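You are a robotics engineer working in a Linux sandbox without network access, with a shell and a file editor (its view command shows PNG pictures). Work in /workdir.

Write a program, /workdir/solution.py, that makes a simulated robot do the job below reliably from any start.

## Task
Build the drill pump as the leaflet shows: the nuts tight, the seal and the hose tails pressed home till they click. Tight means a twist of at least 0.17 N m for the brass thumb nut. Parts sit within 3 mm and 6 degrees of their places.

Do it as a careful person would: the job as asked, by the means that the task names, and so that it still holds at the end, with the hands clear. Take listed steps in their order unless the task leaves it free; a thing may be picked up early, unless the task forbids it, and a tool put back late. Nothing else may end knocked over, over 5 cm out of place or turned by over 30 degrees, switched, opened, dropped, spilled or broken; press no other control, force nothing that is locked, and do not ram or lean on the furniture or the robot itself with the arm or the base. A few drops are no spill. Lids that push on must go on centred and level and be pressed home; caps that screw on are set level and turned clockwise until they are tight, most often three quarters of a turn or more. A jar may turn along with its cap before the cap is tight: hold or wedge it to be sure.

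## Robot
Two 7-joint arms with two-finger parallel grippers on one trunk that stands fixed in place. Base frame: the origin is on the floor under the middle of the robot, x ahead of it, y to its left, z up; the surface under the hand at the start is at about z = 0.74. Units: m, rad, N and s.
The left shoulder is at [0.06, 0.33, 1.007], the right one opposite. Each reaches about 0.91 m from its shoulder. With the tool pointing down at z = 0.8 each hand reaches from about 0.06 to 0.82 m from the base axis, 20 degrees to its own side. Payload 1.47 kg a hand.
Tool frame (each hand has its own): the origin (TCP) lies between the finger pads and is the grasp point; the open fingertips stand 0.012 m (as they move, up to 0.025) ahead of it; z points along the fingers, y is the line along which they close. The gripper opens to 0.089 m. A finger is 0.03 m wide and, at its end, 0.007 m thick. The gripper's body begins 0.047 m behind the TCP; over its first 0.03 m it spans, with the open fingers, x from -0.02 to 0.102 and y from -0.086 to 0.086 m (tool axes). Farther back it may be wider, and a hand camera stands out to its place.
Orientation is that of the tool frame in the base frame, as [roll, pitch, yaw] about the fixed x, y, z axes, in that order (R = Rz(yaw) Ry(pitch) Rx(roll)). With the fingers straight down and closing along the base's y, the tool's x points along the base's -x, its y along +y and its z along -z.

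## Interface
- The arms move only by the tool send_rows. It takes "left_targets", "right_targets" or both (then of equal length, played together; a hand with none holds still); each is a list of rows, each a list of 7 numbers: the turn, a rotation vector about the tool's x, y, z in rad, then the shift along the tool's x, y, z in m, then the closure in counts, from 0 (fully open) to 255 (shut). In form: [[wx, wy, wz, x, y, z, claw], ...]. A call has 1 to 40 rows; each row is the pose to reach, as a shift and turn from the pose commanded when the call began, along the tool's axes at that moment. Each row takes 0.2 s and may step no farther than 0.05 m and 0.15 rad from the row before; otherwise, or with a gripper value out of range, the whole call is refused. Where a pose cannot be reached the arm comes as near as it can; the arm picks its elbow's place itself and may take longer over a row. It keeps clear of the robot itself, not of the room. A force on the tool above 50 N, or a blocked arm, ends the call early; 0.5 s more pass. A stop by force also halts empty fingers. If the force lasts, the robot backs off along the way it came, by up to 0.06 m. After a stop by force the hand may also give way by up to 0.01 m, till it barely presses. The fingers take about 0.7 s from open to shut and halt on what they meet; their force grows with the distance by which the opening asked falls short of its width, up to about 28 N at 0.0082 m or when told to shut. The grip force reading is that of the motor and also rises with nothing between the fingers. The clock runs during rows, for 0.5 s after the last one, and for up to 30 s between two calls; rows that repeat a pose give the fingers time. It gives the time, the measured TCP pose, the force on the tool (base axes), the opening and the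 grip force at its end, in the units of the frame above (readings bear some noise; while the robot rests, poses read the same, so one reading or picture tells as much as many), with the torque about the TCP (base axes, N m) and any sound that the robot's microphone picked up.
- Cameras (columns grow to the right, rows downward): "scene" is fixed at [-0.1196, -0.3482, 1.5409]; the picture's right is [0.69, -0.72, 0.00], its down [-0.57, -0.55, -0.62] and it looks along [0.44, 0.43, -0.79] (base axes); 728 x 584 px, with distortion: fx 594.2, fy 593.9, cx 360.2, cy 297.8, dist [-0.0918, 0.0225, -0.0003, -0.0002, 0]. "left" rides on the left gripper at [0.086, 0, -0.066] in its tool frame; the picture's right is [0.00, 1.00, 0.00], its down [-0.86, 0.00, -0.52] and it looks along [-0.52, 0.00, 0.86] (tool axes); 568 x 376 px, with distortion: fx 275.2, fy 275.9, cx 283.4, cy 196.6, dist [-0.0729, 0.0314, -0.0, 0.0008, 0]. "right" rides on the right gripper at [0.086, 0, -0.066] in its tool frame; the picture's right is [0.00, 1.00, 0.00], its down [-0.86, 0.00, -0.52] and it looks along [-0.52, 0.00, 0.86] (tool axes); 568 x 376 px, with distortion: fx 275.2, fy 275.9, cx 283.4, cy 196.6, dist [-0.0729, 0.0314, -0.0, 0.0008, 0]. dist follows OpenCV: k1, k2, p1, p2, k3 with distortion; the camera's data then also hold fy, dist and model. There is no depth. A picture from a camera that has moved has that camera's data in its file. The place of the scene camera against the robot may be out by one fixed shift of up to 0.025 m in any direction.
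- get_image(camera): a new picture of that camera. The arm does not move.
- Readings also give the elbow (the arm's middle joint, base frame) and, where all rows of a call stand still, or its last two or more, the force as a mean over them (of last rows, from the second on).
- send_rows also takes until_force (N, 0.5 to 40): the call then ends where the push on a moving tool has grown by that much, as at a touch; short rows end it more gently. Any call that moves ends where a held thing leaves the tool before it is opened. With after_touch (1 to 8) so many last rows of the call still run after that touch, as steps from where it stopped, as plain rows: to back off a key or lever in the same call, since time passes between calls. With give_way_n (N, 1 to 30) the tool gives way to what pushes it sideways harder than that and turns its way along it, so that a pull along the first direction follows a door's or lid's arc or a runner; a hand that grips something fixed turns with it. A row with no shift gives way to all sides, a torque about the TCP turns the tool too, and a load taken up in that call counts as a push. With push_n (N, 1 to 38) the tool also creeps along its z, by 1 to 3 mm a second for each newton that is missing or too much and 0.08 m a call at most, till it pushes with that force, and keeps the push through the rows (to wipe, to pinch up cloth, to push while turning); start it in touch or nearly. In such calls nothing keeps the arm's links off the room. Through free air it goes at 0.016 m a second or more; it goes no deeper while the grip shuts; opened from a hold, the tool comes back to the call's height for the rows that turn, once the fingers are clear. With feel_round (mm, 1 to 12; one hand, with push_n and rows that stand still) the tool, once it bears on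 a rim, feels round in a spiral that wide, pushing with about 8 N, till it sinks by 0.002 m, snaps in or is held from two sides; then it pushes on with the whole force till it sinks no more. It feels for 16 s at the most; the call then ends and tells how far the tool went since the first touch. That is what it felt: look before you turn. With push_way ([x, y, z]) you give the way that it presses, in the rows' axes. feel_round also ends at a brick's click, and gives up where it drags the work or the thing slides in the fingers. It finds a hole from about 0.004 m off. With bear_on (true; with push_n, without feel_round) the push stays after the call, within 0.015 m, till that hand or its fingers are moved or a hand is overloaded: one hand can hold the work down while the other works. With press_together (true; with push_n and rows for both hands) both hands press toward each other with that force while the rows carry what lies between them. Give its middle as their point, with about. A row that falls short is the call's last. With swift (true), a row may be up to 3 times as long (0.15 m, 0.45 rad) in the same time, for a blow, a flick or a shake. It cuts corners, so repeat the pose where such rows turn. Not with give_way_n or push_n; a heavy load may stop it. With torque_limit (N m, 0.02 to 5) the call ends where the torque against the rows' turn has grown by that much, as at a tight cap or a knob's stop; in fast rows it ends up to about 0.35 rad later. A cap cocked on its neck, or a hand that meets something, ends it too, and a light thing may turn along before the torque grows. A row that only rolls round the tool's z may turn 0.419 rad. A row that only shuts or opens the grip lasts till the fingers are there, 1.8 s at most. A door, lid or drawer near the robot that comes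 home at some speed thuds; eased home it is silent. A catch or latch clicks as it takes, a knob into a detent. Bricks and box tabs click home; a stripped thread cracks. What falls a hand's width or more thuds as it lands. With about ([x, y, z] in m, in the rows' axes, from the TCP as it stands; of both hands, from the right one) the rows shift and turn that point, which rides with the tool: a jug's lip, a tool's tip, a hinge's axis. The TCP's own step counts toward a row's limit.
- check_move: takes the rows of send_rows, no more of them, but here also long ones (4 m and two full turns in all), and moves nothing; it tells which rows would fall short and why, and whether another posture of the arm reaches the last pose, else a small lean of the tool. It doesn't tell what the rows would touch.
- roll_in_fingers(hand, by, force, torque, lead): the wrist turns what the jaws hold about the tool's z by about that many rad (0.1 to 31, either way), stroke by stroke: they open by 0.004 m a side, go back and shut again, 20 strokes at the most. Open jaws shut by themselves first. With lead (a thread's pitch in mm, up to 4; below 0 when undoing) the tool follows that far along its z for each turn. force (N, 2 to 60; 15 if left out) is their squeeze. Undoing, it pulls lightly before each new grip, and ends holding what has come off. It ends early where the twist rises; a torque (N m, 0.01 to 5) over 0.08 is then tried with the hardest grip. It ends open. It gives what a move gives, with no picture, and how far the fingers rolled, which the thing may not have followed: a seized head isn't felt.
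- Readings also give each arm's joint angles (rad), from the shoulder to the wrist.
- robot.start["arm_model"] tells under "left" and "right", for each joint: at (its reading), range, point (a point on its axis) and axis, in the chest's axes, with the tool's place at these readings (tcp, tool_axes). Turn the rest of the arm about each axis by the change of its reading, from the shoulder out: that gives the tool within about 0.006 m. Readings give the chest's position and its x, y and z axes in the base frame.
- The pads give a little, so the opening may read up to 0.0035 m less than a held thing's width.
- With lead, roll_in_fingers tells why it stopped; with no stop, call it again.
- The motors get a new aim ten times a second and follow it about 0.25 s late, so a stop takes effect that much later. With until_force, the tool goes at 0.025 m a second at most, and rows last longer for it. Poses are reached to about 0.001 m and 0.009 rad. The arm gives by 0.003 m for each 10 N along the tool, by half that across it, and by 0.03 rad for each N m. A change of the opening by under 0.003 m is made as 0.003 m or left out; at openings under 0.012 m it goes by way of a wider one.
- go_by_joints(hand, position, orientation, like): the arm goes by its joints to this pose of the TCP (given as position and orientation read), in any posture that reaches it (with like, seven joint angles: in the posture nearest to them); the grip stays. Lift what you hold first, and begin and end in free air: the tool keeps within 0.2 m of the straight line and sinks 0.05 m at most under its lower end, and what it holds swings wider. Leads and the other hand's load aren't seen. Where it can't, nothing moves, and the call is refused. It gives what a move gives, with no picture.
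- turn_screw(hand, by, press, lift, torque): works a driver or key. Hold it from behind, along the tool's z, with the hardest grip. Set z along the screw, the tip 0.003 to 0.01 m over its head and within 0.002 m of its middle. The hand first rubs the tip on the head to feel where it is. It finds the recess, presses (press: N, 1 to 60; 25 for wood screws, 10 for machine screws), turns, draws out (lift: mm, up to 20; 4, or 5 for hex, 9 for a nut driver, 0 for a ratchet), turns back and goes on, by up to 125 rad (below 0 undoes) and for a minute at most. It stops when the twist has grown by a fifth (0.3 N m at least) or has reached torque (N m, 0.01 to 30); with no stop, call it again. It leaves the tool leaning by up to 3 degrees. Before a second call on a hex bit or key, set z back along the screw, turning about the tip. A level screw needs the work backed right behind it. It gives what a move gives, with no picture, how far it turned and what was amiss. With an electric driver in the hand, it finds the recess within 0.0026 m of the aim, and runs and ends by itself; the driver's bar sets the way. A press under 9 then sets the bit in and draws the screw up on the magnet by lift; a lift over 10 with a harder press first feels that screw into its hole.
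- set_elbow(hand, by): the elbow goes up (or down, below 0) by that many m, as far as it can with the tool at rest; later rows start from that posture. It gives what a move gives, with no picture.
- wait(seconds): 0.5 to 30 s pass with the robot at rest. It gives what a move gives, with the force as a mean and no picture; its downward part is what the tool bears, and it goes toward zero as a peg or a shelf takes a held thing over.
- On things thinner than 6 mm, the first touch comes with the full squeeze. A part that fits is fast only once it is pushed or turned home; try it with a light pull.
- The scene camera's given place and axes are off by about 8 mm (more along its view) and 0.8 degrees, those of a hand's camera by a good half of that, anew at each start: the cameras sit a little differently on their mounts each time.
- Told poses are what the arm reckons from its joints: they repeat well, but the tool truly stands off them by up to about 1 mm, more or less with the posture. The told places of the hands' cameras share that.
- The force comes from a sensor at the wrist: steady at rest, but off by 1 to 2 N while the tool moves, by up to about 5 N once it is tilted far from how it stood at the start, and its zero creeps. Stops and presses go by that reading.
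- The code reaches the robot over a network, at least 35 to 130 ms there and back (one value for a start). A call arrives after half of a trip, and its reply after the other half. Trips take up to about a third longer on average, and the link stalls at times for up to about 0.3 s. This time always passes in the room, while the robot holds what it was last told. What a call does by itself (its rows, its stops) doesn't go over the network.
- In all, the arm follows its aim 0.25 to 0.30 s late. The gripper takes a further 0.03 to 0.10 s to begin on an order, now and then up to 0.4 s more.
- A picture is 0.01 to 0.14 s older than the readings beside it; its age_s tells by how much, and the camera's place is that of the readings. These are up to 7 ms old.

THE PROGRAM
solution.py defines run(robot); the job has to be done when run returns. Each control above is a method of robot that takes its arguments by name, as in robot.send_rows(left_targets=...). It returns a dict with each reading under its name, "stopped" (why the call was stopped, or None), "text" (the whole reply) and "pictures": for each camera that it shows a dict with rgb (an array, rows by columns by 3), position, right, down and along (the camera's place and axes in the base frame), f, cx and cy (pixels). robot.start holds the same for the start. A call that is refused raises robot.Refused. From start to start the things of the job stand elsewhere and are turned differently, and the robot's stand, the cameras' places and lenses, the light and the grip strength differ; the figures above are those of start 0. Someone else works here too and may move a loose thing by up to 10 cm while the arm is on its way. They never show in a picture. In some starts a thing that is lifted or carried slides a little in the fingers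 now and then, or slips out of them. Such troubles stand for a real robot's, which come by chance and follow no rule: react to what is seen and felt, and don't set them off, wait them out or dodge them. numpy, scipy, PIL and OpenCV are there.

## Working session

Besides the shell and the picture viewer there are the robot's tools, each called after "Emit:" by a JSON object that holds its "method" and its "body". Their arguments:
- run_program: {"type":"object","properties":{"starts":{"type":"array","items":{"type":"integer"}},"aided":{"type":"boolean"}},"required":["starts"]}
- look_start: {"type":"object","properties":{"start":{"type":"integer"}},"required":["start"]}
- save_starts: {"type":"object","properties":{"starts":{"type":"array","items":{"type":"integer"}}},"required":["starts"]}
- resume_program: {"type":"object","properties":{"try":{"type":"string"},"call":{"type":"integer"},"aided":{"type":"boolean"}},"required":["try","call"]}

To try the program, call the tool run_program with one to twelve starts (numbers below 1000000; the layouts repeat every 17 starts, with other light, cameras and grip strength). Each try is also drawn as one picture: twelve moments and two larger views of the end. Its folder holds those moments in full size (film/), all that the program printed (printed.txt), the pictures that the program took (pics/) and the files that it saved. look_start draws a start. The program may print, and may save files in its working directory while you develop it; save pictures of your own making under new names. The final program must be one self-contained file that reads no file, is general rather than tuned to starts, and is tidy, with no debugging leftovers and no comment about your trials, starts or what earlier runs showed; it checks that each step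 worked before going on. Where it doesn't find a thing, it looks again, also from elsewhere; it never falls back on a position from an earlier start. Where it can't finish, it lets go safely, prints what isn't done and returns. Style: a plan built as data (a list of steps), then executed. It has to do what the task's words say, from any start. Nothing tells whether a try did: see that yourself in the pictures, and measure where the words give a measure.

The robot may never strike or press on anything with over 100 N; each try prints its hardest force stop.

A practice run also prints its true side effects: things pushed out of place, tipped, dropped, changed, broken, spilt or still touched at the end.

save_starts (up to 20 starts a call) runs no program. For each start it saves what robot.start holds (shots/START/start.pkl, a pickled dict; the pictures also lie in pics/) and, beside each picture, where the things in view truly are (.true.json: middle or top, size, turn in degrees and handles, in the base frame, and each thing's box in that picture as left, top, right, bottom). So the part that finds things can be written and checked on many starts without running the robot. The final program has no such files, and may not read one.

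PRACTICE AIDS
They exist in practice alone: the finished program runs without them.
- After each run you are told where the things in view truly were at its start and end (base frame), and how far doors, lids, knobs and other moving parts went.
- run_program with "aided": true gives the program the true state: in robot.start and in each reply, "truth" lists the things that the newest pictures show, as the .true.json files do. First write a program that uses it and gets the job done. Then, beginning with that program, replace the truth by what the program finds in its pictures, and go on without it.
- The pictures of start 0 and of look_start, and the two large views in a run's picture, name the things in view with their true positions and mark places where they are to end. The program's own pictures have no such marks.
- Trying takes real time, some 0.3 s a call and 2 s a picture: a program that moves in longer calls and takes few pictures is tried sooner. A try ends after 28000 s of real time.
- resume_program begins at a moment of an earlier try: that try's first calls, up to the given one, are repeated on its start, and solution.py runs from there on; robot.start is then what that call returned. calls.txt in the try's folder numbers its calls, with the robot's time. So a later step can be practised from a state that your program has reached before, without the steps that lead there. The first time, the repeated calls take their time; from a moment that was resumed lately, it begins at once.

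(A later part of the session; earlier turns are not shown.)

```bash
cd /workdir && cat src/20_vision.py src/30_arm.py
```

```text
# ---------------------------------------------------------------- pictures

class View:
    """A picture of a hand's camera, taken at rest."""

    def __init__(self, picture, arm):
        self.arm, self.picture = arm, picture
        axes = squared_up([picture["right"], picture["down"], picture["along"]]).T
        self.told = frame(axes, 1000 * np.array(picture["position"]))
        self.image = cv2.GaussianBlur(picture["rgb"].astype(np.float32), (0, 0), 0.6)
        self.fingers = Thing(fingers(round(arm.width)), arm.pose)
        self.mount = np.eye(4)          # what the arm was off by in this posture
        self.clear = self.beside([self.fingers])

    @property
    def pose(self):
        return self.told @ self.arm.mount @ self.mount

    def lens(self, local):
        """Pixels of points given in the camera's frame."""
        picture = self.picture
        k1, k2, p1, p2, k3 = picture["dist"]
        x, y = np.clip(local[:, :2] / np.maximum(local[:, 2:], 1), -1.5, 1.5).T
        r = x * x + y * y
        gain = 1 + r * (k1 + r * (k2 + r * k3))
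        return np.stack([picture["f"] * (x * gain + 2 * p1 * x * y + p2 * (r + 2 * x * x)) + picture["cx"],
                         picture["fy"] * (y * gain + p1 * (r + 2 * y * y) + 2 * p2 * x * y) + picture["cy"]], 1)

    def pixels(self, points):
        return self.lens(placed(inv(self.pose), points))

    def at(self, image, pixels):
        """An image's values at the pixels; those outside it read its border."""
        return image[np.clip(np.rint(pixels[..., 1]).astype(int), 0, image.shape[0] - 1),
                     np.clip(np.rint(pixels[..., 0]).astype(int), 0, image.shape[1] - 1)]

    def beside(self, things):
        """An image that is true away from the things and from the picture's border."""
        mask = np.zeros(self.image.shape[:2], np.uint8)
        mask[2:-2, 2:-2] = 1
        for thing in things:
            for hull in thing.shape.hulls:
                cv2.fillConvexPoly(mask, cv2.convexHull(self.pixels(placed(thing.pose, hull)).astype(np.int32)), 0)
        return cv2.erode(mask, np.ones((7, 7), np.uint8)) > 0

    def shows(self, points, others=()):
        """Whether each point is in the picture, with neither the fingers nor other things in front of it."""
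        shown = self.at(self.clear, self.pixels(points))
        for thing in others:
            shown[shown] = ~thing.hides(self.pose[:3, 3], points[shown], -0.4)
        return shown

    def coloured(self, colour):
        """An image of how well each pixel has a colour (0 to 1)."""
        return colour(*np.moveaxis(self.image * self.arm.white_balance.astype(np.float32) + 4, 2, 0))

    @cached_property
    def grain(self):
        """An image of complex numbers: the edges' strength (up to 1) at twice the angle of their normal."""
        slope = cv2.Sobel(self.image, -1, 1, 0) / 8 + 1j * cv2.Sobel(self.image, -1, 0, 1) / 8
        return ndimage.gaussian_filter(np.sum(slope ** 2, 2) / (np.sum(abs(slope) ** 2, 2) + 60), 1.0)

    def outline(self, thing, others):
        """A thing's edge points that should show here: in its frame, as pixels, and the edges' normals."""
        eye = (inv(thing.pose) @ self.pose)[:3, 3]
        edges = thing.shape.outline(eye)
        edges = edges[~thing.shape.hides(eye, edges[:, :3], -0.3)]
        edges = edges[self.shows(placed(thing.pose, edges[:, :3]), others)]
        pixels = self.pixels(placed(thing.pose, edges[:, :3]))
        along = unit(self.pixels(placed(thing.pose, edges[:, :3] + 0.1 * edges[:, 3:])) - pixels)
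        return edges[:, :3], pixels, along[:, ::-1] * (-1, 1)

    def nearest_edges(self, pixels, normals, reach):
        """How far along each normal the likeliest edge lies, and how clear it is (0 to 1)."""
        if not len(pixels):
            return np.zeros(0), np.zeros(0)
        steps = np.arange(-reach - 1, reach + 1.01, 0.5)
        spots = pixels[:, None] + steps[:, None] * normals[:, None]
        aside = (normals[:, ::-1] * (-1, 1))[:, None]
        profile = sum(cv2.remap(self.image, (spots + k * aside).astype(np.float32), None, cv2.INTER_CUBIC)
                      for k in (-1, 0, 1)) / 3
        slope, steps = norm(profile[:, 2:] - profile[:, :-2], axis=2), steps[2:-2]
        before, here, after = slope[:, :-2], slope[:, 1:-1], slope[:, 2:]
        peaks = here * ((here >= before) & (here >= after))
        best = np.arange(len(pixels)), np.argmax(np.sqrt(peaks) * np.exp(-0.5 * (steps / reach) ** 2), 1)
        bend = np.minimum(before[best] - 2 * here[best] + after[best], -1e-6)
        offsets = steps[best[1]] + 0.25 * np.clip((before[best] - after[best]) / bend, -2, 2)
        return offsets, np.clip(peaks[best] / 6 - 0.5, 0, 1)


def moved_by(thing, step, axes):
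    """The thing's pose after a shift and a turn about its middle, both given along the axes."""
    middle = thing.middle
    return frame(rotation_by(axes @ step[3:]), middle + axes @ step[:3]) @ shift(*-middle) @ thing.pose


def slack(level=20.0, upward=20.0, tilt=30.0, spin=30.0):
    """How far a fit may doubt a pose: shifts in mm and turns in degrees."""
    return np.r_[level, level, upward, np.radians([tilt, tilt, spin])]


def fit(things, views, others, reaches, doubt, axes=np.eye(3), cameras=(), camera_doubt=slack(6, 6, 1, 1)):
    """Moves the things, and the mounts of some arms or views, until the outlines lie on the pictures' edges."""
    doubt = np.r_[np.tile(doubt, len(things)), np.tile(camera_doubt, len(cameras))]
    total = np.zeros(len(doubt))
    for reach in reaches:
        slopes, offsets, clarity = [], [], []
        for (k, thing), view in product(enumerate(things), views):
            points, pixels, normals = view.outline(thing, [t for t in others if t is not thing])
            found = view.nearest_edges(pixels, normals, reach)
            points = placed(thing.pose, points)
            local = placed(inv(view.pose), points)
            by_local = np.stack([np.sum((view.lens(local + 0.1 * axis) - pixels) * normals, 1) / 0.1
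                                 for axis in np.eye(3)], 1)
            by_base = by_local @ view.pose[:3, :3].T
            rows = np.zeros((len(points), len(total) // 6, 6))
            rows[:, k] = np.hstack([by_base @ axes, np.cross(points - thing.middle, by_base) @ axes])
            for place, camera in enumerate(cameras, len(things)):
                if camera in (view, view.arm):
                    rows[:, place] = -np.hstack([by_local, np.cross(local, by_local)])
            slopes.append(rows.reshape(len(points), len(total)))
            offsets.append(found[0])
            clarity.append(found[1])
        slopes, offsets, clarity = map(np.concatenate, (slopes, offsets, clarity))
        step = np.zeros(len(total))
        for scale in np.array([4, 2, 1, 1, 1]) * max(0.3, reach / 6):
            weighted = slopes.T * clarity / (1 + ((offsets - slopes @ step) / scale) ** 2)
            step = np.linalg.solve(weighted @ slopes + np.diag(doubt ** -2), weighted @ offsets - total / doubt ** 2)
        total += step
        for thing, own in zip(things, step.reshape(-1, 6)):
            thing.pose = moved_by(thing, own, axes)
        for camera, own in zip(cameras, step.reshape(-1, 6)[len(things):]):
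            camera.mount = camera.mount @ frame(rotation_by(own[3:]), own[:3])


def agreement(thing, views, others):
    """The share of a thing's outline that the pictures bear out; lines that run one way only count for half."""
    ways = np.array(polar(1.0, np.arange(0, 180, 22.5)))
    borne = count = 0
    for view in views:
        _, pixels, normals = view.outline(thing, [t for t in others if t is not thing])
        offsets, clarity = view.nearest_edges(pixels, normals, 1.5)
        weights = (normals @ ways) ** 4
        shares = clarity / (1 + (offsets / 0.8) ** 4) @ weights / (weights.sum(0) + 0.5)
        borne, count = borne + len(pixels) * (shares.mean() + shares.min()) / 2, count + len(pixels)
    return borne / (count + 10)


def ramp(value, low, high):
    return np.clip((value - low) / (high - low), 0, 1)


def blue(r, g, b):
    return ramp(b / r, 1.02, 1.25)


def green(r, g, b):
    return ramp(g / np.maximum(r, b), 1.1, 1.3)


def red(r, g, b):
    return ramp(r / g, 1.5, 1.9) * ramp(b / g, 0.55, 0.75)


def brass(r, g, b):
    return np.maximum(ramp(b / g, 0.62, 0.42), ramp(g, 190, 230) * ramp(b / g, 0.95, 0.85)) * ramp(r / g, 0.8, 0.9)


def dark(r, g, b):
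    return np.maximum(ramp(b / r, 0.75, 0.9) * ramp(g, 125, 85), ramp(g, 55, 35)) * ramp(b / r, 1.5, 1.3)


def pale(r, g, b):
    return ramp(b / r, 0.85, 0.97) * ramp(b / r, 1.3, 1.15) * ramp(g, 120, 190)


BOARD_COLOUR = np.array([135.0, 105.0, 85.0])


def attitudes(tilts, spins=(0,)):
    """Ways for a thing to lie: every tilt towards all sides, with every spin about its own axis."""
    found = []
    for tilt in tilts:
        bearings = np.linspace(0, 360, 1 + int(22 * np.sin(np.radians(tilt))), endpoint=False)
        found += [turn(Z, bearing) @ turn(Y, tilt) @ turn(Z, spin) for bearing in bearings for spin in spins]
    return found


def likely_places(kind, views, alike, grid):
    """The points of a grid (heights, rows, columns) that show the kind's colour, those in a patch of its size first."""
    points = grid.reshape(-1, 3)
    votes, count = 0, 0.5
    for view in views:
        shown = view.shows(points)
        votes = votes + shown * view.at(view.coloured(kind.colour) * view.beside(alike), view.pixels(points))
        count = count + shown
    share = (votes / count).reshape(grid.shape[:3])
    cells = kind.shape.radius / norm(grid[0, 0, 1] - grid[0, 0, 0])
    inner, outer = (ndimage.gaussian_filter(share, (0, size, size), mode="nearest").ravel()
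                    for size in (cells / 2.5, cells))
    patch = np.where(inner > 0.08, inner - 0.8 * outer, -1)
    while patch.max() > -1:
        place = points[patch.argmax()]
        patch[norm(points[:, :2] - place[:2], axis=1) < 1.1 * kind.shape.radius] = -1
        yield place


def resting(shape, attitude):
    """The pose of a shape that lies so on the plane z = 0, its middle over the origin."""
    corners, middle = placed(attitude, shape.corners), placed(attitude, shape.middle[None])[0]
    return shift(-middle[0], -middle[1], -corners[:, 2].min()) @ attitude


def lattice(span, step, heights=(0,)):
    steps = np.arange(-span, span + step / 2, step)
    return np.array(list(product(steps, steps, heights)))


def search(kind, views, others, poses, moves, doubt, axes=np.eye(3)):
    """Tries each pose with each move and fits the likeliest few; gives the best pose and its merit (0 to 1)."""
    middle = Thing(kind.shape, poses[0]).middle
    core = kind.shape.core[::1 + len(kind.shape.core) // 30]
    cues = [(view, cv2.blur(view.coloured(kind.colour), (3, 3)),
             view.pixels(middle + moves)[:, None] - view.pixels(middle[None])) for view in views]
    guesses = []
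    for pose in poses:
        score = np.zeros(len(moves))
        for view, colour, slides in cues:
            _, pixels, normals = view.outline(Thing(kind.shape, pose), [])
            every = slice(None, None, 1 + len(pixels) // 120)
            wanted = (normals[every, 0] - 1j * normals[every, 1]) ** 2
            score += (view.at(view.grain, pixels[every] + slides) @ wanted).real / (len(wanted) + 10)
            score += 0.4 * view.at(colour, view.pixels(placed(pose, core)) + slides).mean(1)
        guesses.append((score.max(), shift(*moves[score.argmax()]) @ pose))
    results = []
    for _, pose in sorted(guesses, key=lambda guess: -guess[0])[:4]:
        thing = Thing(kind.shape, pose)
        fit([thing], views, others, (4, 3, 2, 1.5), doubt, axes)
        points = placed(thing.pose, core)
        hue = np.concatenate([view.at(colour, view.pixels(points[view.shows(points, others)]))
                              for view, colour, _ in cues])
        results.append((thing.pose, agreement(thing, views, others) * min(1, 0.4 + hue.sum() / (len(hue) + 1))))
    return max(results, key=lambda result: result[1])
# ---------------------------------------------------------------- arms

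class Chain:
    """The joint model of one arm.  Its third joint is kept at zero, with the elbow up."""

    FREE = [0, 1, 3, 4, 5]

    def __init__(self, start, hand):
        model, chest = start["arm_model"][hand], np.array(start["chest position"])
        self.rest, self.limits = np.array(model["at"]), np.array(model["range"])
        self.points = 1000 * (np.array(model["point"]) + chest)
        self.axes = unit(np.array(model["axis"]))
        self.tool = frame(squared_up(model["tool_axes"]).T, 1000 * (np.array(model["tcp"]) + chest))
        self.shoulder = self.points[0]

    def forward(self, angles):
        """Tool poses, and the joints' places and axes, for a stack of postures."""
        rotation, offset = np.eye(3), np.zeros((len(angles), 3))
        points, axes = [], []
        for point, axis, change in zip(self.points, self.axes, (angles - self.rest).T):
            points.append(rotation @ point + offset)
            rotation = rotation @ rotation_by(change[:, None] * axis)
            axes.append(rotation @ axis)
            offset = points[-1] - rotation @ point
        moved = np.tile(np.eye(4), (len(angles), 1, 1))
        moved[:, :3, :3], moved[:, :3, 3] = rotation, offset
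        return moved @ self.tool, np.stack(points, 1), np.stack(axes, 1)

    def solve(self, poses):
        """Postures for a stack of tool poses, and their room to the joint limits (below 0: out of reach)."""
        angles = np.tile([0, 0, 0, 2.0, 0, 1.15, 0], (len(poses), 1))
        wrist = poses[:, :3, 3] - 150 * poses[:, :3, 2] - self.shoulder
        angles[:, 0] = self.axes[0, 2] * np.arctan2(wrist[:, 1], wrist[:, 0])
        for _ in range(16):
            tool, points, axes = self.forward(angles)
            error = np.hstack([poses[:, :3, 3] - tool[:, :3, 3], 300 * (poses[:, :3, 2] - tool[:, :3, 2])])
            slopes = np.concatenate([np.cross(axes, tool[:, None, :3, 3] - points),
                                     300 * np.cross(axes, tool[:, None, :3, 2])], 2)[:, self.FREE]
            step = np.linalg.solve(slopes @ slopes.transpose(0, 2, 1) + 50 * np.eye(5),
                                   slopes @ error[..., None])[..., 0]
            angles[:, self.FREE] += step / np.maximum(1, 2 * abs(step).max(1, keepdims=True))
        angles[:, 6] = np.sum(axes[:, 6] * rotation_vector(poses @ inv(tool)), 1)
        room = np.minimum(angles - self.limits[:, 0], self.limits[:, 1] - angles).min(1)
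        return angles, np.where(norm(error, axis=1) < 2, room, -1)


class Arm:
    """One arm with its gripper and camera.  It keeps track of the pose last commanded."""

    ROW_SHIFT, ROW_TURN = 35.0, 0.13

    def __init__(self, robot, hand):
        self.robot, self.hand = robot, hand
        self.side = 1 if hand == "left" else -1
        self.chain = Chain(robot.start, hand)
        self.mount = np.eye(4)          # the camera's true pose in its told frame
        self.white_balance = np.ones(3)
        self.read(robot.start)
        self.aim, self.opening = self.pose, WIDEST

    def read(self, reply):
        self.reply = reply
        self.pose = frame(Rotation.from_euler("xyz", reply[self.hand + "_orientation"]).as_matrix(),
                          1000 * np.array(reply[self.hand + "_position"]))
        self.width = 1000 * reply[self.hand + "_gripper_width"]
        self.force = np.array(reply[self.hand + "_force"])

    def call(self, control, **arguments):
        try:
            self.read(control(**arguments))
        except self.robot.Refused as refusal:
            raise Trouble(f"the {self.hand} arm was refused: {refusal}") from refusal

    def follow(self, poses, **options):
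        """Plays the poses as rows; tells whether the call was stopped."""
        claw = int(np.clip(round((WIDEST - self.opening) / 0.3486), 0, 255))
        for first in range(0, len(poses), 40):
            part = poses[first:first + 40]
            steps = inv(self.aim) @ np.array(part)
            rows = [[*row, claw] for row in np.hstack([rotation_vector(steps), steps[:, :3, 3] / 1000]).tolist()]
            self.call(self.robot.send_rows, **{self.hand + "_targets": rows}, **options)
            stopped = bool(self.reply["stopped"])
            astray = norm(self.pose[:3, 3] - part[-1][:3, 3]) > 12 or "out of reach" in self.reply["text"]
            self.aim = self.pose if stopped or astray or "push_n" in options else part[-1]
            if stopped or astray:
                return True
        return False

    def line(self, start, end, stride=None):
        """Rows along the straight way between two poses."""
        way, spin = end[:3, 3] - start[:3, 3], rotation_vector(inv(start) @ end)
        count = int(max(norm(way) / (stride or self.ROW_SHIFT), norm(spin) / self.ROW_TURN)) + 1
        return [frame(start[:3, :3] @ rotation_by(spin * share), start[:3, 3] + way * share)
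                for share in np.arange(1, count + 1) / count]

    def go(self, *waypoints):
        """Goes through free air by the waypoints and comes to rest at the last one."""
        rows = []
        for start, end in zip((self.aim,) + waypoints, waypoints):
            rows += self.line(start, end)
        if self.follow(rows + rows[-1:] * 2):
            raise Trouble(f"the {self.hand} arm did not get through: {self.reply['stopped']}")

    def feel(self, pose, force):
        """Goes slowly straight to a pose; tells whether it met something on the way."""
        return self.follow(self.line(self.aim, pose), until_force=force)

    def set_opening(self, opening):
        self.opening = opening
        self.follow([self.aim])

    def swing_to(self, pose):
        """Goes by its joints, from high up to a pose high up."""
        angles, _ = self.chain.solve(pose[None])
        self.call(self.robot.go_by_joints, hand=self.hand, position=(pose[:3, 3] / 1000).tolist(),
                  orientation=Rotation.from_matrix(pose[:3, :3]).as_euler("xyz").tolist(), like=angles[0].tolist())
        if self.reply["stopped"] or norm(self.pose[:3, 3] - pose[:3, 3]) > 12:
            self.aim = self.pose
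            raise Trouble(f"the {self.hand} arm did not get through: {self.reply['stopped']}")
        self.aim = pose
```

```bash
cd /workdir && cat src/40_parts.py src/50_scene.py
```

```text
# ---------------------------------------------------------------- parts

ROUND = 24                          # the number of spins that are tried with a round part
LEANS = range(-135, 136, 15)
SIDES = (0, -6, 6, -11, 11)


class Hold:
    """Grips on one place of a part: a line along its z, from low to high, that lies between the pads."""

    def __init__(self, width, low, high, point, yaws=(0,), leans=LEANS, sides=SIDES):
        self.width, self.opening = width, width + 8.5
        self.line = np.linspace((*point[:2], low), (*point[:2], high), 21)
        self.ways = [(shift(*point) @ pointing(yaw, lean) @ shift(-side, 0, depth - fingertips(width)),
                      0.5 * (lean / 45) ** 2 + abs(side) / 15)
                     for yaw, lean, side, depth in product(yaws, leans, sides, (0, 3, 6, 10))]

    def grips(self, shape, folds):
        """Tool poses in the part's frame (ways, spins that leave the part alike), and each way's cost."""
        tip, length = fingertips(self.width), norm(self.line[-1] - self.line[0])
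        ends, _ = gripper_points(self.width + 4, self.opening)
        poses, costs = [], []
        for pose, cost in self.ways:
            x, _, z = placed(inv(pose), self.line).T
            contact = length * np.mean((abs(x) < 15) & (z < tip + 0.01) & (z > tip - 35))
            if contact > min(5.0, 0.4 * length) and not shape.holds(placed(pose, ends), 0.8).any():
                poses.append([turn(Z, 360 * k / folds) @ pose for k in range(folds)])
                costs.append(cost + 1.5 * min(length, 20) / contact)
        return np.array(poses), np.array(costs)


class Kind:
    """A kind of part: how it looks and may lie, how it is gripped, and how it goes into its seat.

    It is alike after 1 / folds of a turn.  Entry is its height over the seat when it meets the
    last rim on its way down, and release the height from which it is left to sink.
    """

    def __init__(self, name, count, shape, colour, folds, lies, holds=(), entry=0.0, release=1.0):
        self.name, self.count, self.shape, self.colour, self.folds = name, count, shape, colour, folds
        self.lies, self.entry, self.release = [resting(shape, attitude) for attitude in lies], entry, release
        self.grips = {hold: hold.grips(shape, folds) for hold in holds}


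class Part(Thing):
    def __init__(self, kind, pose):
        super().__init__(kind.shape, pose)
        self.kind, self.merit = kind, 0.0


BODY_KIND = Kind("pump body", 1, BODY, blue, 1, attitudes([0], range(0, 360, 6)))
ROTOR_KIND = Kind("rotor", 1, ROTOR, brass, 4, attitudes([0, 18, 38], [0, 30, 60]) + attitudes([90]),
                  [Hold(10.0, 35, 78, (0, 0, 55), range(0, 90, 15), range(-60, 61, 15), [0])], entry=7)
VANE_KIND = Kind("vane", 4, VANE, dark, 2, attitudes([0], range(0, 180, 15)),
                 [Hold(5.0, 0, 24, (0, 0, 20), sides=[-3.5, 3.5])], entry=24, release=12)
GASKET_KIND = Kind("gasket", 1, GASKET, red, 3,
                   attitudes([0], range(0, 120, 8)) + attitudes([12], range(0, 120, 20)),
                   [Hold(10.6, 0, 3, (-37.3, 0, 1.5), [90, 270], [0], [0])], entry=24, release=5)
COVER_KIND = Kind("cover", 1, COVER, pale, 3,
                  attitudes([0], range(0, 120, 8)) + attitudes([13], range(0, 120, 20)),
                  [Hold(27.0, 7, 22, (0, 0, 15), range(0, 120, 15), range(-30, 31, 15), [0])], entry=21)
NUT_KIND = Kind("thumb nut", 3, NUT, brass, ROUND, attitudes([0, 33, 90, 180]),
                [Hold(24.0, 7, 18, (0, 0, 12.5))], entry=8)
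SEAL_KIND = Kind("seal", 1, SEAL, dark, ROUND, attitudes([0, 33, 90, 180]),
                 [Hold(34.0, 0, 13, (0, 0, 8))], entry=7)
TAIL_KIND = Kind("hose tail", 2, TAIL, green, ROUND, attitudes([0, 90, 103]),
                 [Hold(13.4, 25, 50, (0, 0, 39))], entry=10)
KINDS = [ROTOR_KIND, COVER_KIND, GASKET_KIND, SEAL_KIND, TAIL_KIND, NUT_KIND, VANE_KIND]


# ---------------------------------------------------------------- the scene

SURE, PLAUSIBLE = 0.55, 0.35        # merits of a fit


class Relief:
    """The height of whatever stands on the table, seen from straight above."""

    CORNER, SIZE = np.array([-200, -900]), np.array([1300, 1800])

    def __init__(self, things, table):
        self.hulls = sorted((placed(thing.pose, hull) for thing in things for hull in thing.shape.hulls),
                            key=lambda hull: hull[:, 2].max())
        self.table, self.maps = table, {}

    def heights(self, points, margin):
        """The greatest height within the margin of each point."""
        if margin not in self.maps:
            self.maps[margin] = np.full(self.SIZE[::-1], self.table, np.float32)
            for hull in self.hulls:
                outline = cv2.convexHull(np.rint(hull[:, :2] - self.CORNER).astype(np.int32))
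                cv2.fillConvexPoly(self.maps[margin], outline, hull[:, 2].max())
                cv2.polylines(self.maps[margin], [outline], True, hull[:, 2].max(), max(1, 2 * margin))
        cells = np.clip(points[..., :2] - self.CORNER + 0.5, 0, self.SIZE - 1).astype(int)
        return self.maps[margin][cells[..., 1], cells[..., 0]]

    def lack(self, poses, points, margin):
        """How far each pose has to rise for its points to be over everything within the margin."""
        points = placed(poses, points)
        return (self.heights(points, margin) - points[..., 2]).max(-1)


def upright(thing, pose):
    """The pose without its tilt; the thing's middle stays."""
    middle = Thing(thing.shape, pose).middle
    return frame(rotation_by(swing(pose[:3, 2], Z)), middle) @ shift(*-middle) @ pose


def volume(middle, x_span, y_span, heights, step):
    """A grid of points about a middle: heights, rows, columns."""
    axes = heights, np.arange(-y_span, y_span + 1, step), np.arange(-x_span, x_span + 1, step)
    return middle + np.stack(np.meshgrid(*axes, indexing="ij")[::-1], -1)


class Scene:
    """Where the board, the pump body and the parts are thought to be."""

    def __init__(self, arms):
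        self.arms = arms
        self.shoulders = [Thing(SHOULDER, shift(*arm.chain.shoulder)) for arm in arms]
        self.board = self.body = self.surroundings = None
        self.loose, self.fitted = [], []

    @property
    def level(self):
        return self.board.pose[2, 3]

    def things(self, but=None):
        things = [self.board, self.body, self.surroundings] + self.loose + self.fitted
        return [thing for thing in things if thing is not but]

    def relief(self, but=None):
        return Relief(self.things(but) + self.shoulders, self.level + TABLE)

    def showing(self, views, thing):
        """The nearest few views that have a thing in sight."""
        points = placed(thing.pose, thing.shape.corners[::5])
        views = [view for view in views if view.shows(points, self.things(but=thing)).mean() > 0.3]
        return sorted(views, key=lambda view: norm(view.pose[:3, 3] - thing.middle))[:4]

    def find_body(self, views, level):
        """Searches the table for the pump body; gives its pose or None."""
        grid = volume((500, 0, level), 300, 350, [20], 5)
        for x, y, _ in islice(likely_places(BODY_KIND, views, [], grid), 8):
            poses = [shift(x, y, level) @ pose for pose in BODY_KIND.lies]
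            pose, merit = search(BODY_KIND, views[:3], self.fitted, poses, lattice(36, 3), slack(10, 10, 1, 10))
            if merit > 0.45:
                return upright(Thing(BODY, pose), shift(z=level - pose[2, 3]) @ pose)
        return None

    def set_up(self, body_pose):
        """Starts from the body and the board that it stands on."""
        self.body, self.board = Part(BODY_KIND, body_pose), Thing(BOARD, body_pose @ shift(-35))
        self.surroundings = Thing(SURROUNDINGS, self.board.pose)

    def calibrate(self, views):
        """Fits the body, the board and the cameras' mounts together; tells whether that worked."""
        pair = [self.body, self.board]
        fit(pair, views, pair, (24, 20, 16, 12, 10, 8, 6, 4, 3, 2, 1.5, 1.5), slack(20, 5, 1, 5), cameras=self.arms)
        if min(agreement(thing, views, pair) for thing in pair) < 0.45:
            return False
        level = (self.body.pose[2, 3] + self.board.pose[2, 3]) / 2
        for thing in pair:
            thing.pose = upright(thing, shift(z=level - thing.pose[2, 3]) @ thing.pose)
        self.surroundings.pose = self.board.pose
        points = placed(self.board.pose, volume(0, 150, 270, [0], 15).reshape(-1, 3))
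        for arm in self.arms:
            colours = [view.at(view.image, view.pixels(points[view.shows(points, pair)]))
                       for view in views if view.arm is arm]
            arm.white_balance = BOARD_COLOUR / np.median(np.vstack(colours), 0)
        return True

    def move_body(self, pose):
        change = pose @ inv(self.body.pose)
        for part in [self.body] + self.fitted:
            part.pose = change @ part.pose

    def settled(self, part):
        """The part's pose without the slight tilt or the slight gap to its support that a fit leaves."""
        pose = upright(part, part.pose) if angle_between(part.pose[:3, 2], Z) < 7 else part.pose
        gaps = self.level + np.array([TABLE, 0]) - placed(pose, part.shape.corners)[:, 2].min()
        return shift(z=gaps[abs(gaps) < 2.5].sum()) @ pose

    def confirm(self, part, views, held=()):
        """Fits a part anew near its pose; tells whether it is still there."""
        start = self.settled(part)
        spins = [0] if part.kind.folds == ROUND else range(-9, 10, 3)
        tilt = 0.1 if angle_between(start[:3, 2], Z) < 1 else 3
        pose, part.merit = search(part.kind, views, self.things(but=part) + list(held),
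                                  [start @ turn(Z, spin) for spin in spins], lattice(7, 1), slack(3, 0.5, tilt, 3))
        if part.merit < PLAUSIBLE:
            return False
        if part is self.body:
            self.move_body(pose)
        else:
            part.pose = pose
        return True

    def missing(self, kind):
        return kind.count - sum(part.kind is kind for part in self.loose + self.fitted)

    @staticmethod
    def is_new(part, known):
        return all(norm(part.middle - other.middle) > 10 for other in known)

    def find(self, kind, views, tries):
        """Searches the views for the parts of a kind that are not accounted for."""
        missing = self.missing(kind)
        alike = [part for part in self.loose + self.fitted if part.kind.colour is kind.colour]
        grid = placed(self.board.pose, volume((40, 0, 0), 240, 330, [8, 30, 55], 3))
        supports = Relief([self.board, self.body] + self.fitted, self.level + TABLE)
        found = []
        for seed in islice(likely_places(kind, views, alike, grid), tries if missing else 0):
            span = max(12, 0.65 * kind.shape.radius)
            heights = supports.heights(seed + lattice(span + 8, 4), 0)
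            floors = np.arange(max(heights.min() - 9, supports.table), heights.max() + 2, 4)
            part = Part(kind, shift(*seed[:2], np.median(heights)))
            near = self.showing(views, part)
            if not near:
                continue
            poses = [shift(*seed[:2]) @ shift(z=floors.mean()) @ pose for pose in kind.lies]
            part.pose, part.merit = search(kind, near, self.things(), poses,
                                           lattice(span, 2, floors - floors.mean()), slack(10, 5, 15, 15))
            if kind.folds != ROUND and part.merit > 0.2:
                poses = [part.pose @ turn(Z, spin) for spin in range(0, 360 // kind.folds, 5)]
                part.pose, part.merit = search(kind, near, self.things(), poses, lattice(2, 1), slack(5, 5, 10, 5))
            if part.merit > PLAUSIBLE and self.is_new(part, found + alike):
                found.append(part)
            if sum(part.merit > SURE for part in found) >= missing:
                break
        for part in sorted(found, key=lambda part: -part.merit)[:missing]:
            part.pose = self.settled(part)
            self.loose.append(part)

    def take_stock(self, views, tries):
        """Brings the scene up to date with new views."""
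        near = self.showing(views, self.body)
        if near and not self.confirm(self.body, near):
            pose = self.find_body(near, self.level)
            if pose is not None:
                self.move_body(pose)
        for view in views:
            fit([self.body, self.board], [view], self.things(), (5, 4, 3, 2, 1.5), slack(*[1e-4] * 4),
                cameras=[view], camera_doubt=slack(0.7, 0.7, 0.1, 0.1))
        for part in list(self.loose):
            near = self.showing(views, part)
            if near and not (part.merit > SURE and self.confirm(part, near)):
                self.loose.remove(part)
        for slot in RACK:
            vane = Part(VANE_KIND, self.board.pose @ slot)
            near = self.showing(views, vane)
            if near and self.missing(VANE_KIND) and self.is_new(vane, self.loose) and self.confirm(vane, near):
                self.loose.append(vane)
        for kind in KINDS:
            self.find(kind, views, tries)
```

```bash
cd /workdir && cat src/60_planner.py dev/t_plan.py dev/collect.py dev/data.py
```

```text
# ---------------------------------------------------------------- planning motions

Move = namedtuple("Move", "cost part arm hold grip goal is_final")      # grip: the tool in the part's frame

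HEADROOM = 15.0                     # under the hand and its load, on the way


def arm_strain(arm, poses, relief, least_room=0.25):
    """How awkward each tool pose is for an arm (infinite where it cannot be had), and its postures."""
    angles, room = arm.chain.solve(poses)
    wrist = arm.chain.forward(angles)[1][:, 5:]
    room = np.minimum(room, angles[:, 5] if least_room > 0.1 else 1)        # a straight wrist is a limit too
    strain = np.where(room > least_room, 0.4 / np.maximum(room, 0.1), np.inf)
    apart = norm(abs(wrist[..., :2]) - abs(arm.chain.shoulder[:2]), axis=-1).min(1)      # from either shoulder
    strain += np.where((apart < 185) | (relief.heights(wrist[:, 0], 65) > wrist[:, 0, 2] - 65), np.inf, 0)
    strain += ramp(apart, 240, 185)
    return strain, angles


def hand_strain(poses, relief, narrow, wide):
    """How tight a spot each tool pose is for the hand (infinite where it cannot come down to it)."""
    ends, rest = gripper_points(narrow, wide)
    strain = np.zeros(len(poses))
    for points, margin, under, price in ((ends, 1, 1.2, np.inf), (rest, 8, 5, np.inf),
                                         (ends, 3, 1.2, 1.5), (ends, 6, 2.5, 0.5), (rest, 18, 12, 1.0)):
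        free = np.isfinite(strain)
        strain[free] += np.where(relief.lack(poses[free], points, margin) > -under, price, 0)
    return strain


def way_across(arm, relief, start, goal, points):
    """Rows that rise, cross over everything and end just clear above the goal; None where there are none."""
    way, tip = goal[:3, 3] - start[:3, 3], swing(start[:3, 2], goal[:3, 2])
    twist = rotation_vector(inv(frame(rotation_by(tip)) @ start) @ goal)[2]
    for spin in (twist, twist - 2 * np.pi * np.sign(twist)):
        count = 3 + 3 * int(max(norm(way) / arm.ROW_SHIFT, np.hypot(norm(tip), spin) / arm.ROW_TURN))
        poses = np.array([frame(rotation_by(share * tip) @ start[:3, :3] @ rotation_by(share * spin * Z),
                                start[:3, 3] + share * way) for share in np.linspace(0, 1, count + 1)])
        clear = poses[:, 2, 3] + relief.lack(poses, points, 10) + HEADROOM
        poses[:, 2, 3] = np.maximum(poses[:, 2, 3], clear.max())
        end = shift(z=max(0, clear[-1] - goal[2, 3])) @ goal
        strain, angles = arm_strain(arm, poses, relief, 0.03)
        if np.isfinite(strain).all() and abs(np.diff(angles, axis=0)).max() < 0.5:
            return arm.line(start, poses[0]) + list(poses[::3]) + [poses[-1]] + arm.line(poses[-1], end)
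    return None


class Planner:
    """Chooses the arm and the grip for a part among everything else."""

    def __init__(self, scene, part, arm_at_work, shunned):
        self.scene, self.part, self.arm_at_work, self.shunned = scene, part, arm_at_work, shunned
        self.relief = scene.relief(but=part)

    def strains(self, poses, narrow, wide):
        """For each arm, the strain of each tool pose of an array."""
        flat = poses.reshape(-1, 4, 4)
        tilt, roll = angle_between(flat[:, :3, 2], -Z), np.degrees(np.arcsin(abs(flat[:, 2, 1]).clip(0, 1)))
        common = np.where((tilt < 68) & (roll < 22), (tilt / 45) ** 2 + (roll / 10) ** 2, np.inf)
        fair = np.isfinite(common)
        common[fair] += hand_strain(flat[fair], self.relief, narrow, wide)
        fair = np.isfinite(common)
        strains = {arm: common + 0.4 * (arm is not self.arm_at_work) for arm in self.scene.arms}
        if fair.any():
            target = flat[fair, :3, 3].mean(0)
            eyes = placed(flat[fair], CAMERA[None])[:, 0] + 35 * Z
            hidden = self.scene.surroundings.hides(target - 15 * Z, eyes, 5)
            for arm, strain in strains.items():
                strain[fair] += arm_strain(arm, flat[fair], self.relief)[0] + 2 * hidden
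        for arm, pose in self.shunned:
            if arm in strains:
                alike = (norm(flat[:, :3, 3] - pose[:3, 3], axis=1) < 30) & (
                    norm(flat[:, :3, :3] - pose[:3, :3], axis=(1, 2)) < 0.55)
                strains[arm] += 3 * alike
        return {arm: strain.reshape(poses.shape[:-2]) for arm, strain in strains.items()}

    def grip_strains(self, pose):
        """The part's pose with its y level, if it is round, and the strains of all grips on it there."""
        if self.part.kind.folds == ROUND and abs(pose[2, 2]) < 0.99:
            pose = pose @ turn(Z, np.degrees(np.arctan2(pose[2, 1], pose[2, 0])))
        return pose, {hold: self.strains(pose @ grips, round(hold.width), round(hold.opening))
                      for hold, (grips, _) in self.part.kind.grips.items()}

    def cheapest(self, start, goal, is_final=False):
        """The best move between two results of grip_strains."""
        (start, picks), (goal, drops) = start, goal
        moves = []
        for (hold, (grips, costs)), arm in product(self.part.kind.grips.items(), self.scene.arms):
            pick, drop = picks[hold][arm], drops[hold][arm]
            totals = costs + pick.min(1) + drop.min(1)
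            way = totals.argmin()
            grip = inv(self.part.pose) @ start @ grips[way, pick[way].argmin()]
            end = goal @ grips[way, drop[way].argmin()] @ inv(grip)
            moves.append(Move(totals[way], self.part, arm, hold, grip, end, is_final))
        return min(moves, key=lambda move: move.cost)

    def free_spots(self):
        """A few places on the board with nothing about, near the body first."""
        spots = placed(self.scene.board.pose, volume(0, 130, 255, [0], 15).reshape(-1, 3))
        crowding = sum(self.relief.heights(spots, int(self.part.shape.radius) + margin) > self.scene.level + 2
                       for margin in (10, 25, 45))
        costs = np.where(crowding < 3, crowding + norm(spots - self.scene.body.pose[:3, 3], axis=1) / 200, np.inf)
        found = []
        while len(found) < 3 and np.isfinite(costs.min()):
            found.append(spots[costs.argmin()])
            costs[norm(spots - found[-1], axis=1) < 120] = np.inf
        return found

    def rests(self):
        """Poses in which the part can be laid down on the way."""
        lying = [turn(Z, yaw) @ turn(Y, 90) for yaw in range(-135, 136, 45)] if self.part.kind.folds == ROUND else []
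        return [shift(*spot) @ shift(z=1) @ resting(self.part.shape, attitude)
                for spot in self.free_spots() for attitude in [np.eye(4)] + lying]

    def move_towards(self, seat):
        """The move to the seat, or else to a place where the part can be gripped anew."""
        start = self.grip_strains(self.part.pose)
        end = self.grip_strains(seat @ shift(z=self.part.kind.release))
        moves = [self.cheapest(start, end, is_final=True)]
        if moves[0].cost > 9:
            for pose in self.rests():
                rest = self.grip_strains(pose)
                move = self.cheapest(start, rest)
                moves.append(move._replace(cost=move.cost + min(self.cheapest(rest, end).cost, 20) - 1))
        return min(moves, key=lambda move: move.cost)

    def move_aside(self):
        start = self.grip_strains(self.part.pose)
        return min((self.cheapest(start, self.grip_strains(pose)) for pose in self.rests()),
                   key=lambda move: move.cost)

    def stance(self, height, narrow, wide):
        """The arm, and its upright tool pose in the part's frame, with the fingertips at a height on the part."""
        poses = np.array([shift(z=height + fingertips(narrow)) @ pointing(yaw) for yaw in range(0, 360, 15)])
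        arm, strain = min(self.strains(self.part.pose @ poses, narrow, wide).items(), key=lambda item: item[1].min())
        if not np.isfinite(strain.min()):
            raise Trouble(f"the {self.part.kind.name} cannot be reached from above")
        return arm, poses[strain.argmin()]


def next_move(scene, kind, seat, arm_at_work, shunned):
    """The best move of a loose part towards a seat; where all are hemmed in, one that takes a neighbour away."""
    parts = [part for part in scene.loose if part.kind is kind]
    move = min((Planner(scene, part, arm_at_work, shunned).move_towards(seat) for part in parts),
               key=lambda move: move.cost)
    neighbours = sorted(scene.loose, key=lambda other: norm(other.middle - move.part.middle))[1:]
    for other in [other for other in neighbours if norm(other.middle - move.part.middle) < 60 + other.shape.radius]:
        if np.isinf(move.cost):
            move = Planner(scene, other, arm_at_work, shunned).move_aside()
    if np.isinf(move.cost):
        raise Trouble(f"no grip on the {kind.name} can be reached")
    return move


exec(open('/workdir/dev/data.py').read())
for k in KINDS: print(k.name,[g[0].shape[:2] for g in k.grips.values()],end='; ')
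print([len(p) for p in gripper_points(24,36)])
SEATS=[(ROTOR_KIND,shift(z=7))]+[(VANE_KIND,turn(Z,90*k)@shift(19.1,0,16)) for k in range(4)]+[(GASKET_KIND,shift(z=40)),(COVER_KIND,shift(z=43))]+[(NUT_KIND,shift(*a,56)) for a in STUDS]+[(SEAL_KIND,shift(z=59))]+[(TAIL_KIND,shift(*a,30)) for a in PORTS]
def desc(P): return 't%.0f/r%.0f'%(angle_between(P[:3,2],-Z),np.degrees(np.arcsin(abs(P[2,1]))))
for s in map(int,sys.argv[1:]):
    sc,V,T=scene_of(s); arm=sc.arms[0]; line=''; t0=time.time()
    for a in sc.arms: a.ROW_SHIFT,a.ROW_TURN=Arm.ROW_SHIFT,Arm.ROW_TURN; a.line=lambda *x,a=a:Arm.line(a,*x)
    for kind,seat in SEATS:
        for _ in range(3):
            try: m=next_move(sc,kind,sc.body.pose@seat,arm,[]); direct=m.is_final; part=m.part
            except Trouble as x: line+=f'[{kind.name} FAIL ] '; break
            arm=m.arm; pts=np.vstack([*gripper_points(round(m.hold.width),round(m.hold.width)),placed(inv(m.grip),skin(part.shape.solids,8))])
            rows=way_across(arm,sc.relief(but=part),part.pose@m.grip,m.goal@m.grip,pts)
            if m.cost>7 or not direct or rows is None: line+='%s %s %.1f %s>%s%s%s; '%(part.kind.name.split()[-1],arm.hand[0],m.cost,desc(part.pose@m.grip),desc(m.goal@m.grip),'' if direct else ' REST',' NOWAY' if rows is None else '')
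            if rows is None and os.environ.get('DBG'):
                print(part.kind.name,arm.hand,np.round(part.middle),np.round(m.goal[:3,3])); A=arm_strain
                def arm_strain(*a):
                    st,an=A(*a); print(np.round(a[1][0,2,3]),np.round(st[::3],1),'\n',np.round(an[::3,[4,5,6]].T,1)); return st,an
                way_across(arm,sc.relief(but=part),part.pose@m.grip,m.goal@m.grip,pts); arm_strain=A
            part.pose=m.goal
            if direct: break
        sc.loose.remove(part); sc.fitted.append(part); part.pose=sc.body.pose@seat@shift(z=-6*(kind is NUT_KIND))
    print(s%17,line,'%.0fs'%(time.time()-t0),flush=True)
import pickle
WIDEST=88.9
CAMERA=np.array([86.4,0,-66.4]); SIGHT=np.array([-0.5173,0,0.8558])
def viewing(target,dist,yaw,lean):
    P=pointing(yaw,lean); P[:3,3]=np.array(target)-P[:3,:3]@(CAMERA+dist*SIGHT); return P
def run(robot):
    arms={h:Arm(robot,h) for h in('left','right')}; data=[]; T={}
    def note(r):
        for t in r.get('truth',[]):
            k=[k for k,u in T.items() if u['name']==t['name'] and 'centre' in t and norm(np.array(u['centre'])-t['centre'])<0.015]
            if 'centre' in t: T[k[0] if k else len(T)]=t
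    note(robot.start)
    def snap(a,tag):
        r=robot.get_image(camera=a.hand); note(r); data.append(dict(tag=tag,hand=a.hand,picture=r['pictures'][a.hand],pose=a.pose,width=a.width,truth=r.get('truth')))
    def swing(a,P):
        try: a.swing_to(P); return True
        except Trouble as x:
            print(a.hand,np.round(P[:3,3]),np.round(P[:3,2],2),x)
        try:
            yaw=np.degrees(np.arctan2(-P[0,1],P[1,1])); U=pointing(yaw); U[:3,3]=P[:3,3]; a.swing_to(U); a.go(P); print(' ok via upright'); return True
        except Trouble as x: print(' again',x)
    def park(a): swing(a,shift(250,560*a.side,1020)@pointing(-90*a.side))
    park(arms['right'])
    for a in arms.values():
        s=a.side
        if s==1: swing(a,viewing([460,0,752],430,180,-31)); snap(a,'first')
        B=np.array([t for t in T.values() if 'body' in t['name']][0]['centre'])*1000; B[2]=752
        for dx,dy,d,yaw,lean in [(0,0,280,180,0),(-35,120,310,270,-8),(-35,140,300,90,-31),(0,0,280,90,0),(-35,60,300,15,-5)]:
            if swing(a,viewing(B+[dx,dy*s,0],d,yaw*s,lean)): snap(a,'survey')
        for t in list(T.values()):
            c=1000*np.array(t['centre'])
            if not any(n in t['name'] for n in('rotor','cover','nut','seal','tail')): continue
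            own=1 if c[1]>B[1] else -1
            if np.hypot(c[0]-60,c[1]-330*own)<260: own=-own
            if own!=s: continue
            yaw=np.degrees(np.arctan2(330*s-c[1],60-c[0]))+(int(c[0])%3-1)*80
            if not swing(a,viewing([c[0],c[1],752],260,yaw,-31)): continue
            snap(a,'top '+t['name']); P=pointing(yaw+30); P[:3,3]=[c[0],c[1],max(c[2]+80,858)]; up=a.aim
            try: a.go(P); snap(a,'near '+t['name']); a.go(shift(z=60)@P)
            except Trouble as x: print(x)
        if s==1: park(a)
    pickle.dump(data,open('data.pkl','wb')); print('time',a.reply['time_s'],len(data))
import pickle,glob,json,sys,time,os
for f in sorted(glob.glob('/workdir/src/*.py')): exec(compile(open(f).read(),f,'exec'))
from PIL import Image
class FakeArm:
    def __init__(s,h): s.hand=h; s.mount=np.eye(4); s.white_balance=np.ones(3)
def load(start):
    d=glob.glob(f'/workdir/runs/0[12][019]_start{start}/data.pkl')[0]; D=pickle.load(open(d,'rb'))
    arms={h:FakeArm(h) for h in('left','right')}; V=[]; T=[]
    for x in D:
        a=arms[x['hand']]; a.pose=x['pose']; a.width=x['width']; v=View(x['picture'],a); v.tag=x['tag']; V.append(v)
        for t in x['truth'] or []:
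            if 'centre' in t and not any(u['name']==t['name'] and norm(np.subtract(u['centre'],t['centre']))<.015 for u in T): T.append(t)
    return arms,V,T
def draw(view,things,others=(),zoom=1,half=None,centre=None):
    img=view.picture['rgb']; c=np.array([284,188.]) if centre is None else view.pixels(np.array([centre],float))[0]
    hs=np.array([284,188]) if half is None else np.array([half,half])
    M=np.array([[zoom,0,zoom*(hs[0]-c[0])],[0,zoom,zoom*(hs[1]-c[1])]],float); im=cv2.warpAffine(img,M,tuple(int(x) for x in 2*hs*zoom),flags=cv2.INTER_CUBIC)
    for t in things:
        _,px,n=view.outline(t,[o for o in list(things)+list(others) if o is not t]); off,cl=view.nearest_edges(px,n,1.5)
        for p,o,k in zip(px@M[:,:2].T+M[:,2],off,cl): cv2.circle(im,(int(p[0]*16),int(p[1]*16)),14,(255,0,255) if abs(o)<.8 and k>.5 else (0,255,255),-1,cv2.LINE_AA,4)
    return im
def sheet(ims,cols,out='/workdir/v/a.png'):
    ims=list(ims)
    while len(ims)%cols: ims.append(ims[0]*0)
    Image.fromarray(np.vstack([np.hstack(ims[i:i+cols]) for i in range(0,len(ims),cols)])).save(out)
ST=pickle.load(open('/workdir/shots/0/start.pkl','rb'))
def scene_of(s,loose=True):
    arms,V,T=load(s); b,bo,m,L=pickle.load(open(f'/workdir/dev/found{s}.pkl','rb'))
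    for h,a in arms.items(): a.chain=Chain(ST,h); a.mount,a.white_balance=m[h]; a.side=1 if h=='left' else -1
    sc=Scene(list(arms.values())); sc.set_up(b); sc.board.pose=sc.surroundings.pose=bo
    if loose: sc.loose=[Part([k for k in KINDS if k.name==n][0],p) for n,p in L]
    return sc,V,T
```

View /workdir/start0/pics/000_scene.png

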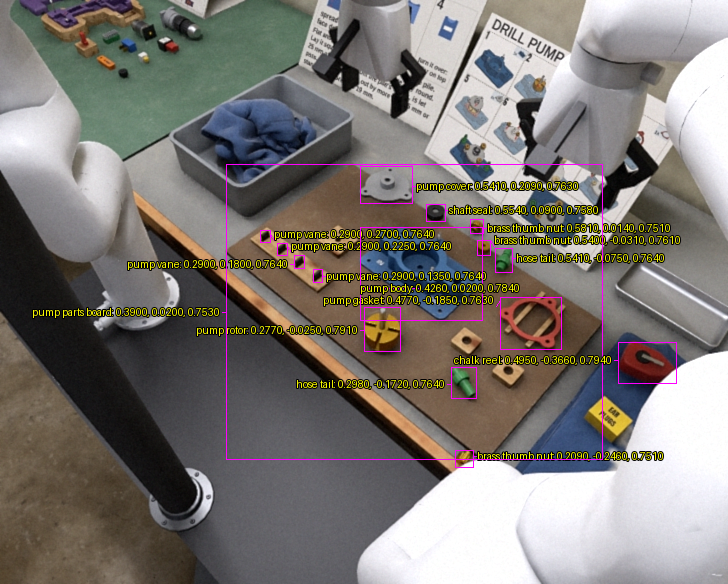

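```bash
cd /workdir && cat dev/probe.py; echo ------; tail -30 solution.py; ls runs | tail -30; OMP_NUM_THREADS=1 DBG=1 python dev/t_plan.py 18 20 2>&1 | head -80
```

```text
import pickle,re
WIDEST=88.9
def run(robot):
    arms={h:Arm(robot,h) for h in('left','right')}; a,o=arms['left'],arms['right']
    for park in ((250,-560,1020),(120,-760,1020),(330,-650,1020)):
      o.swing_to(shift(*park)@pointing(90)); print('park',park,o.reply['right_joint angles'])
      for yaw in (0,60,120,180,220):
        a.swing_to(shift(330,-150,960)@pointing(yaw)); line=''
        for lean in (0,30):
          for x,y in ((209,-157),(228,-180),(209,-250)):
            for z in (765,810,860,920):
              P=shift(x,y,z)@pointing(yaw,lean); S=inv(a.aim)@P
              t=robot.check_move(left_targets=[[*rotation_vector(S).tolist(),*(S[:3,3]/1000).tolist(),0]])['text']
              line+='.' if 'every row' in t else 'o' if 'other arm' in t else 'b' if 'body' in t else 'x'
            line+=' '
          line+='| '
        print(yaw,line)
    o.swing_to(shift(250,-560,1020)@pointing(90))
    a.swing_to(shift(300,-150,960)@pointing(58))
    for P in (shift(228,-180,858)@pointing(58),shift(228,-180,918)@pointing(58)):
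        try: a.go(P)
        except Trouble: print(a.reply['text'])
------
        self.call(self.robot.go_by_joints, hand=self.hand, position=(pose[:3, 3] / 1000).tolist(),
                  orientation=Rotation.from_matrix(pose[:3, :3]).as_euler("xyz").tolist(), like=angles[0].tolist())
        if self.reply["stopped"] or norm(self.pose[:3, 3] - pose[:3, 3]) > 12:
            self.aim = self.pose
            raise Trouble(f"the {self.hand} arm did not get through: {self.reply['stopped']}")
        self.aim = pose


import pickle,re
WIDEST=88.9
def run(robot):
    arms={h:Arm(robot,h) for h in('left','right')}; a,o=arms['left'],arms['right']
    for park in ((250,-560,1020),(120,-760,1020),(330,-650,1020)):
      o.swing_to(shift(*park)@pointing(90)); print('park',park,o.reply['right_joint angles'])
      for yaw in (0,60,120,180,220):
        a.swing_to(shift(330,-150,960)@pointing(yaw)); line=''
        for lean in (0,30):
          for x,y in ((209,-157),(228,-180),(209,-250)):
            for z in (765,810,860,920):
              P=shift(x,y,z)@pointing(yaw,lean); S=inv(a.aim)@P
              t=robot.check_move(left_targets=[[*rotation_vector(S).tolist(),*(S[:3,3]/1000).tolist(),0]])['text']
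              line+='.' if 'every row' in t else 'o' if 'other arm' in t else 'b' if 'body' in t else 'x'
            line+=' '
          line+='| '
        print(yaw,line)
    o.swing_to(shift(250,-560,1020)@pointing(90))
    a.swing_to(shift(300,-150,960)@pointing(58))
    for P in (shift(228,-180,858)@pointing(58),shift(228,-180,918)@pointing(58)):
        try: a.go(P)
        except Trouble: print(a.reply['text'])
011_start0
012_start0
013_start0
014_start0
015_start0
016_start0
017_start0
018_start0
019_start18
019_start19
019_start20
020_start21
020_start22
020_start23
020_start24
020_start25
020_start26
020_start27
021_start28
021_start29
021_start30
021_start31
021_start32
021_start33
021_start34
022_start0
022_start1
022_start2
022_start3
023_start12
rotor [(216, 4)]; cover [(56, 3)]; gasket [(8, 3)]; seal [(321, 24)]; hose tail [(188, 24)]; thumb nut [(376, 24)]; vane [(130, 2)]; [1256, 1134]
1 vane l 7.4 t0/r0>t0/r0; vane l 7.5 t0/r0>t0/r0; vane l 24.7 t0/r0>t0/r0 REST; vane l 22.5 t15/r0>t15/r0 REST; vane l 22.5 t15/r0>t15/r0 REST; nut l 10.3 t15/r0>t15/r0 REST; tail l 5.1 t14/r0>t0/r0 REST; tail l 8.0 t30/r0>t60/r0; tail l 13.3 t15/r15>t0/r0 REST;  62s
3 vane l 7.2 t0/r0>t0/r0; vane l 7.3 t0/r0>t0/r0; vane l 7.4 t0/r0>t0/r0; vane l 8.3 t0/r0>t0/r0; tail r 14.7 t15/r15>t15/r0 REST;  26s
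```

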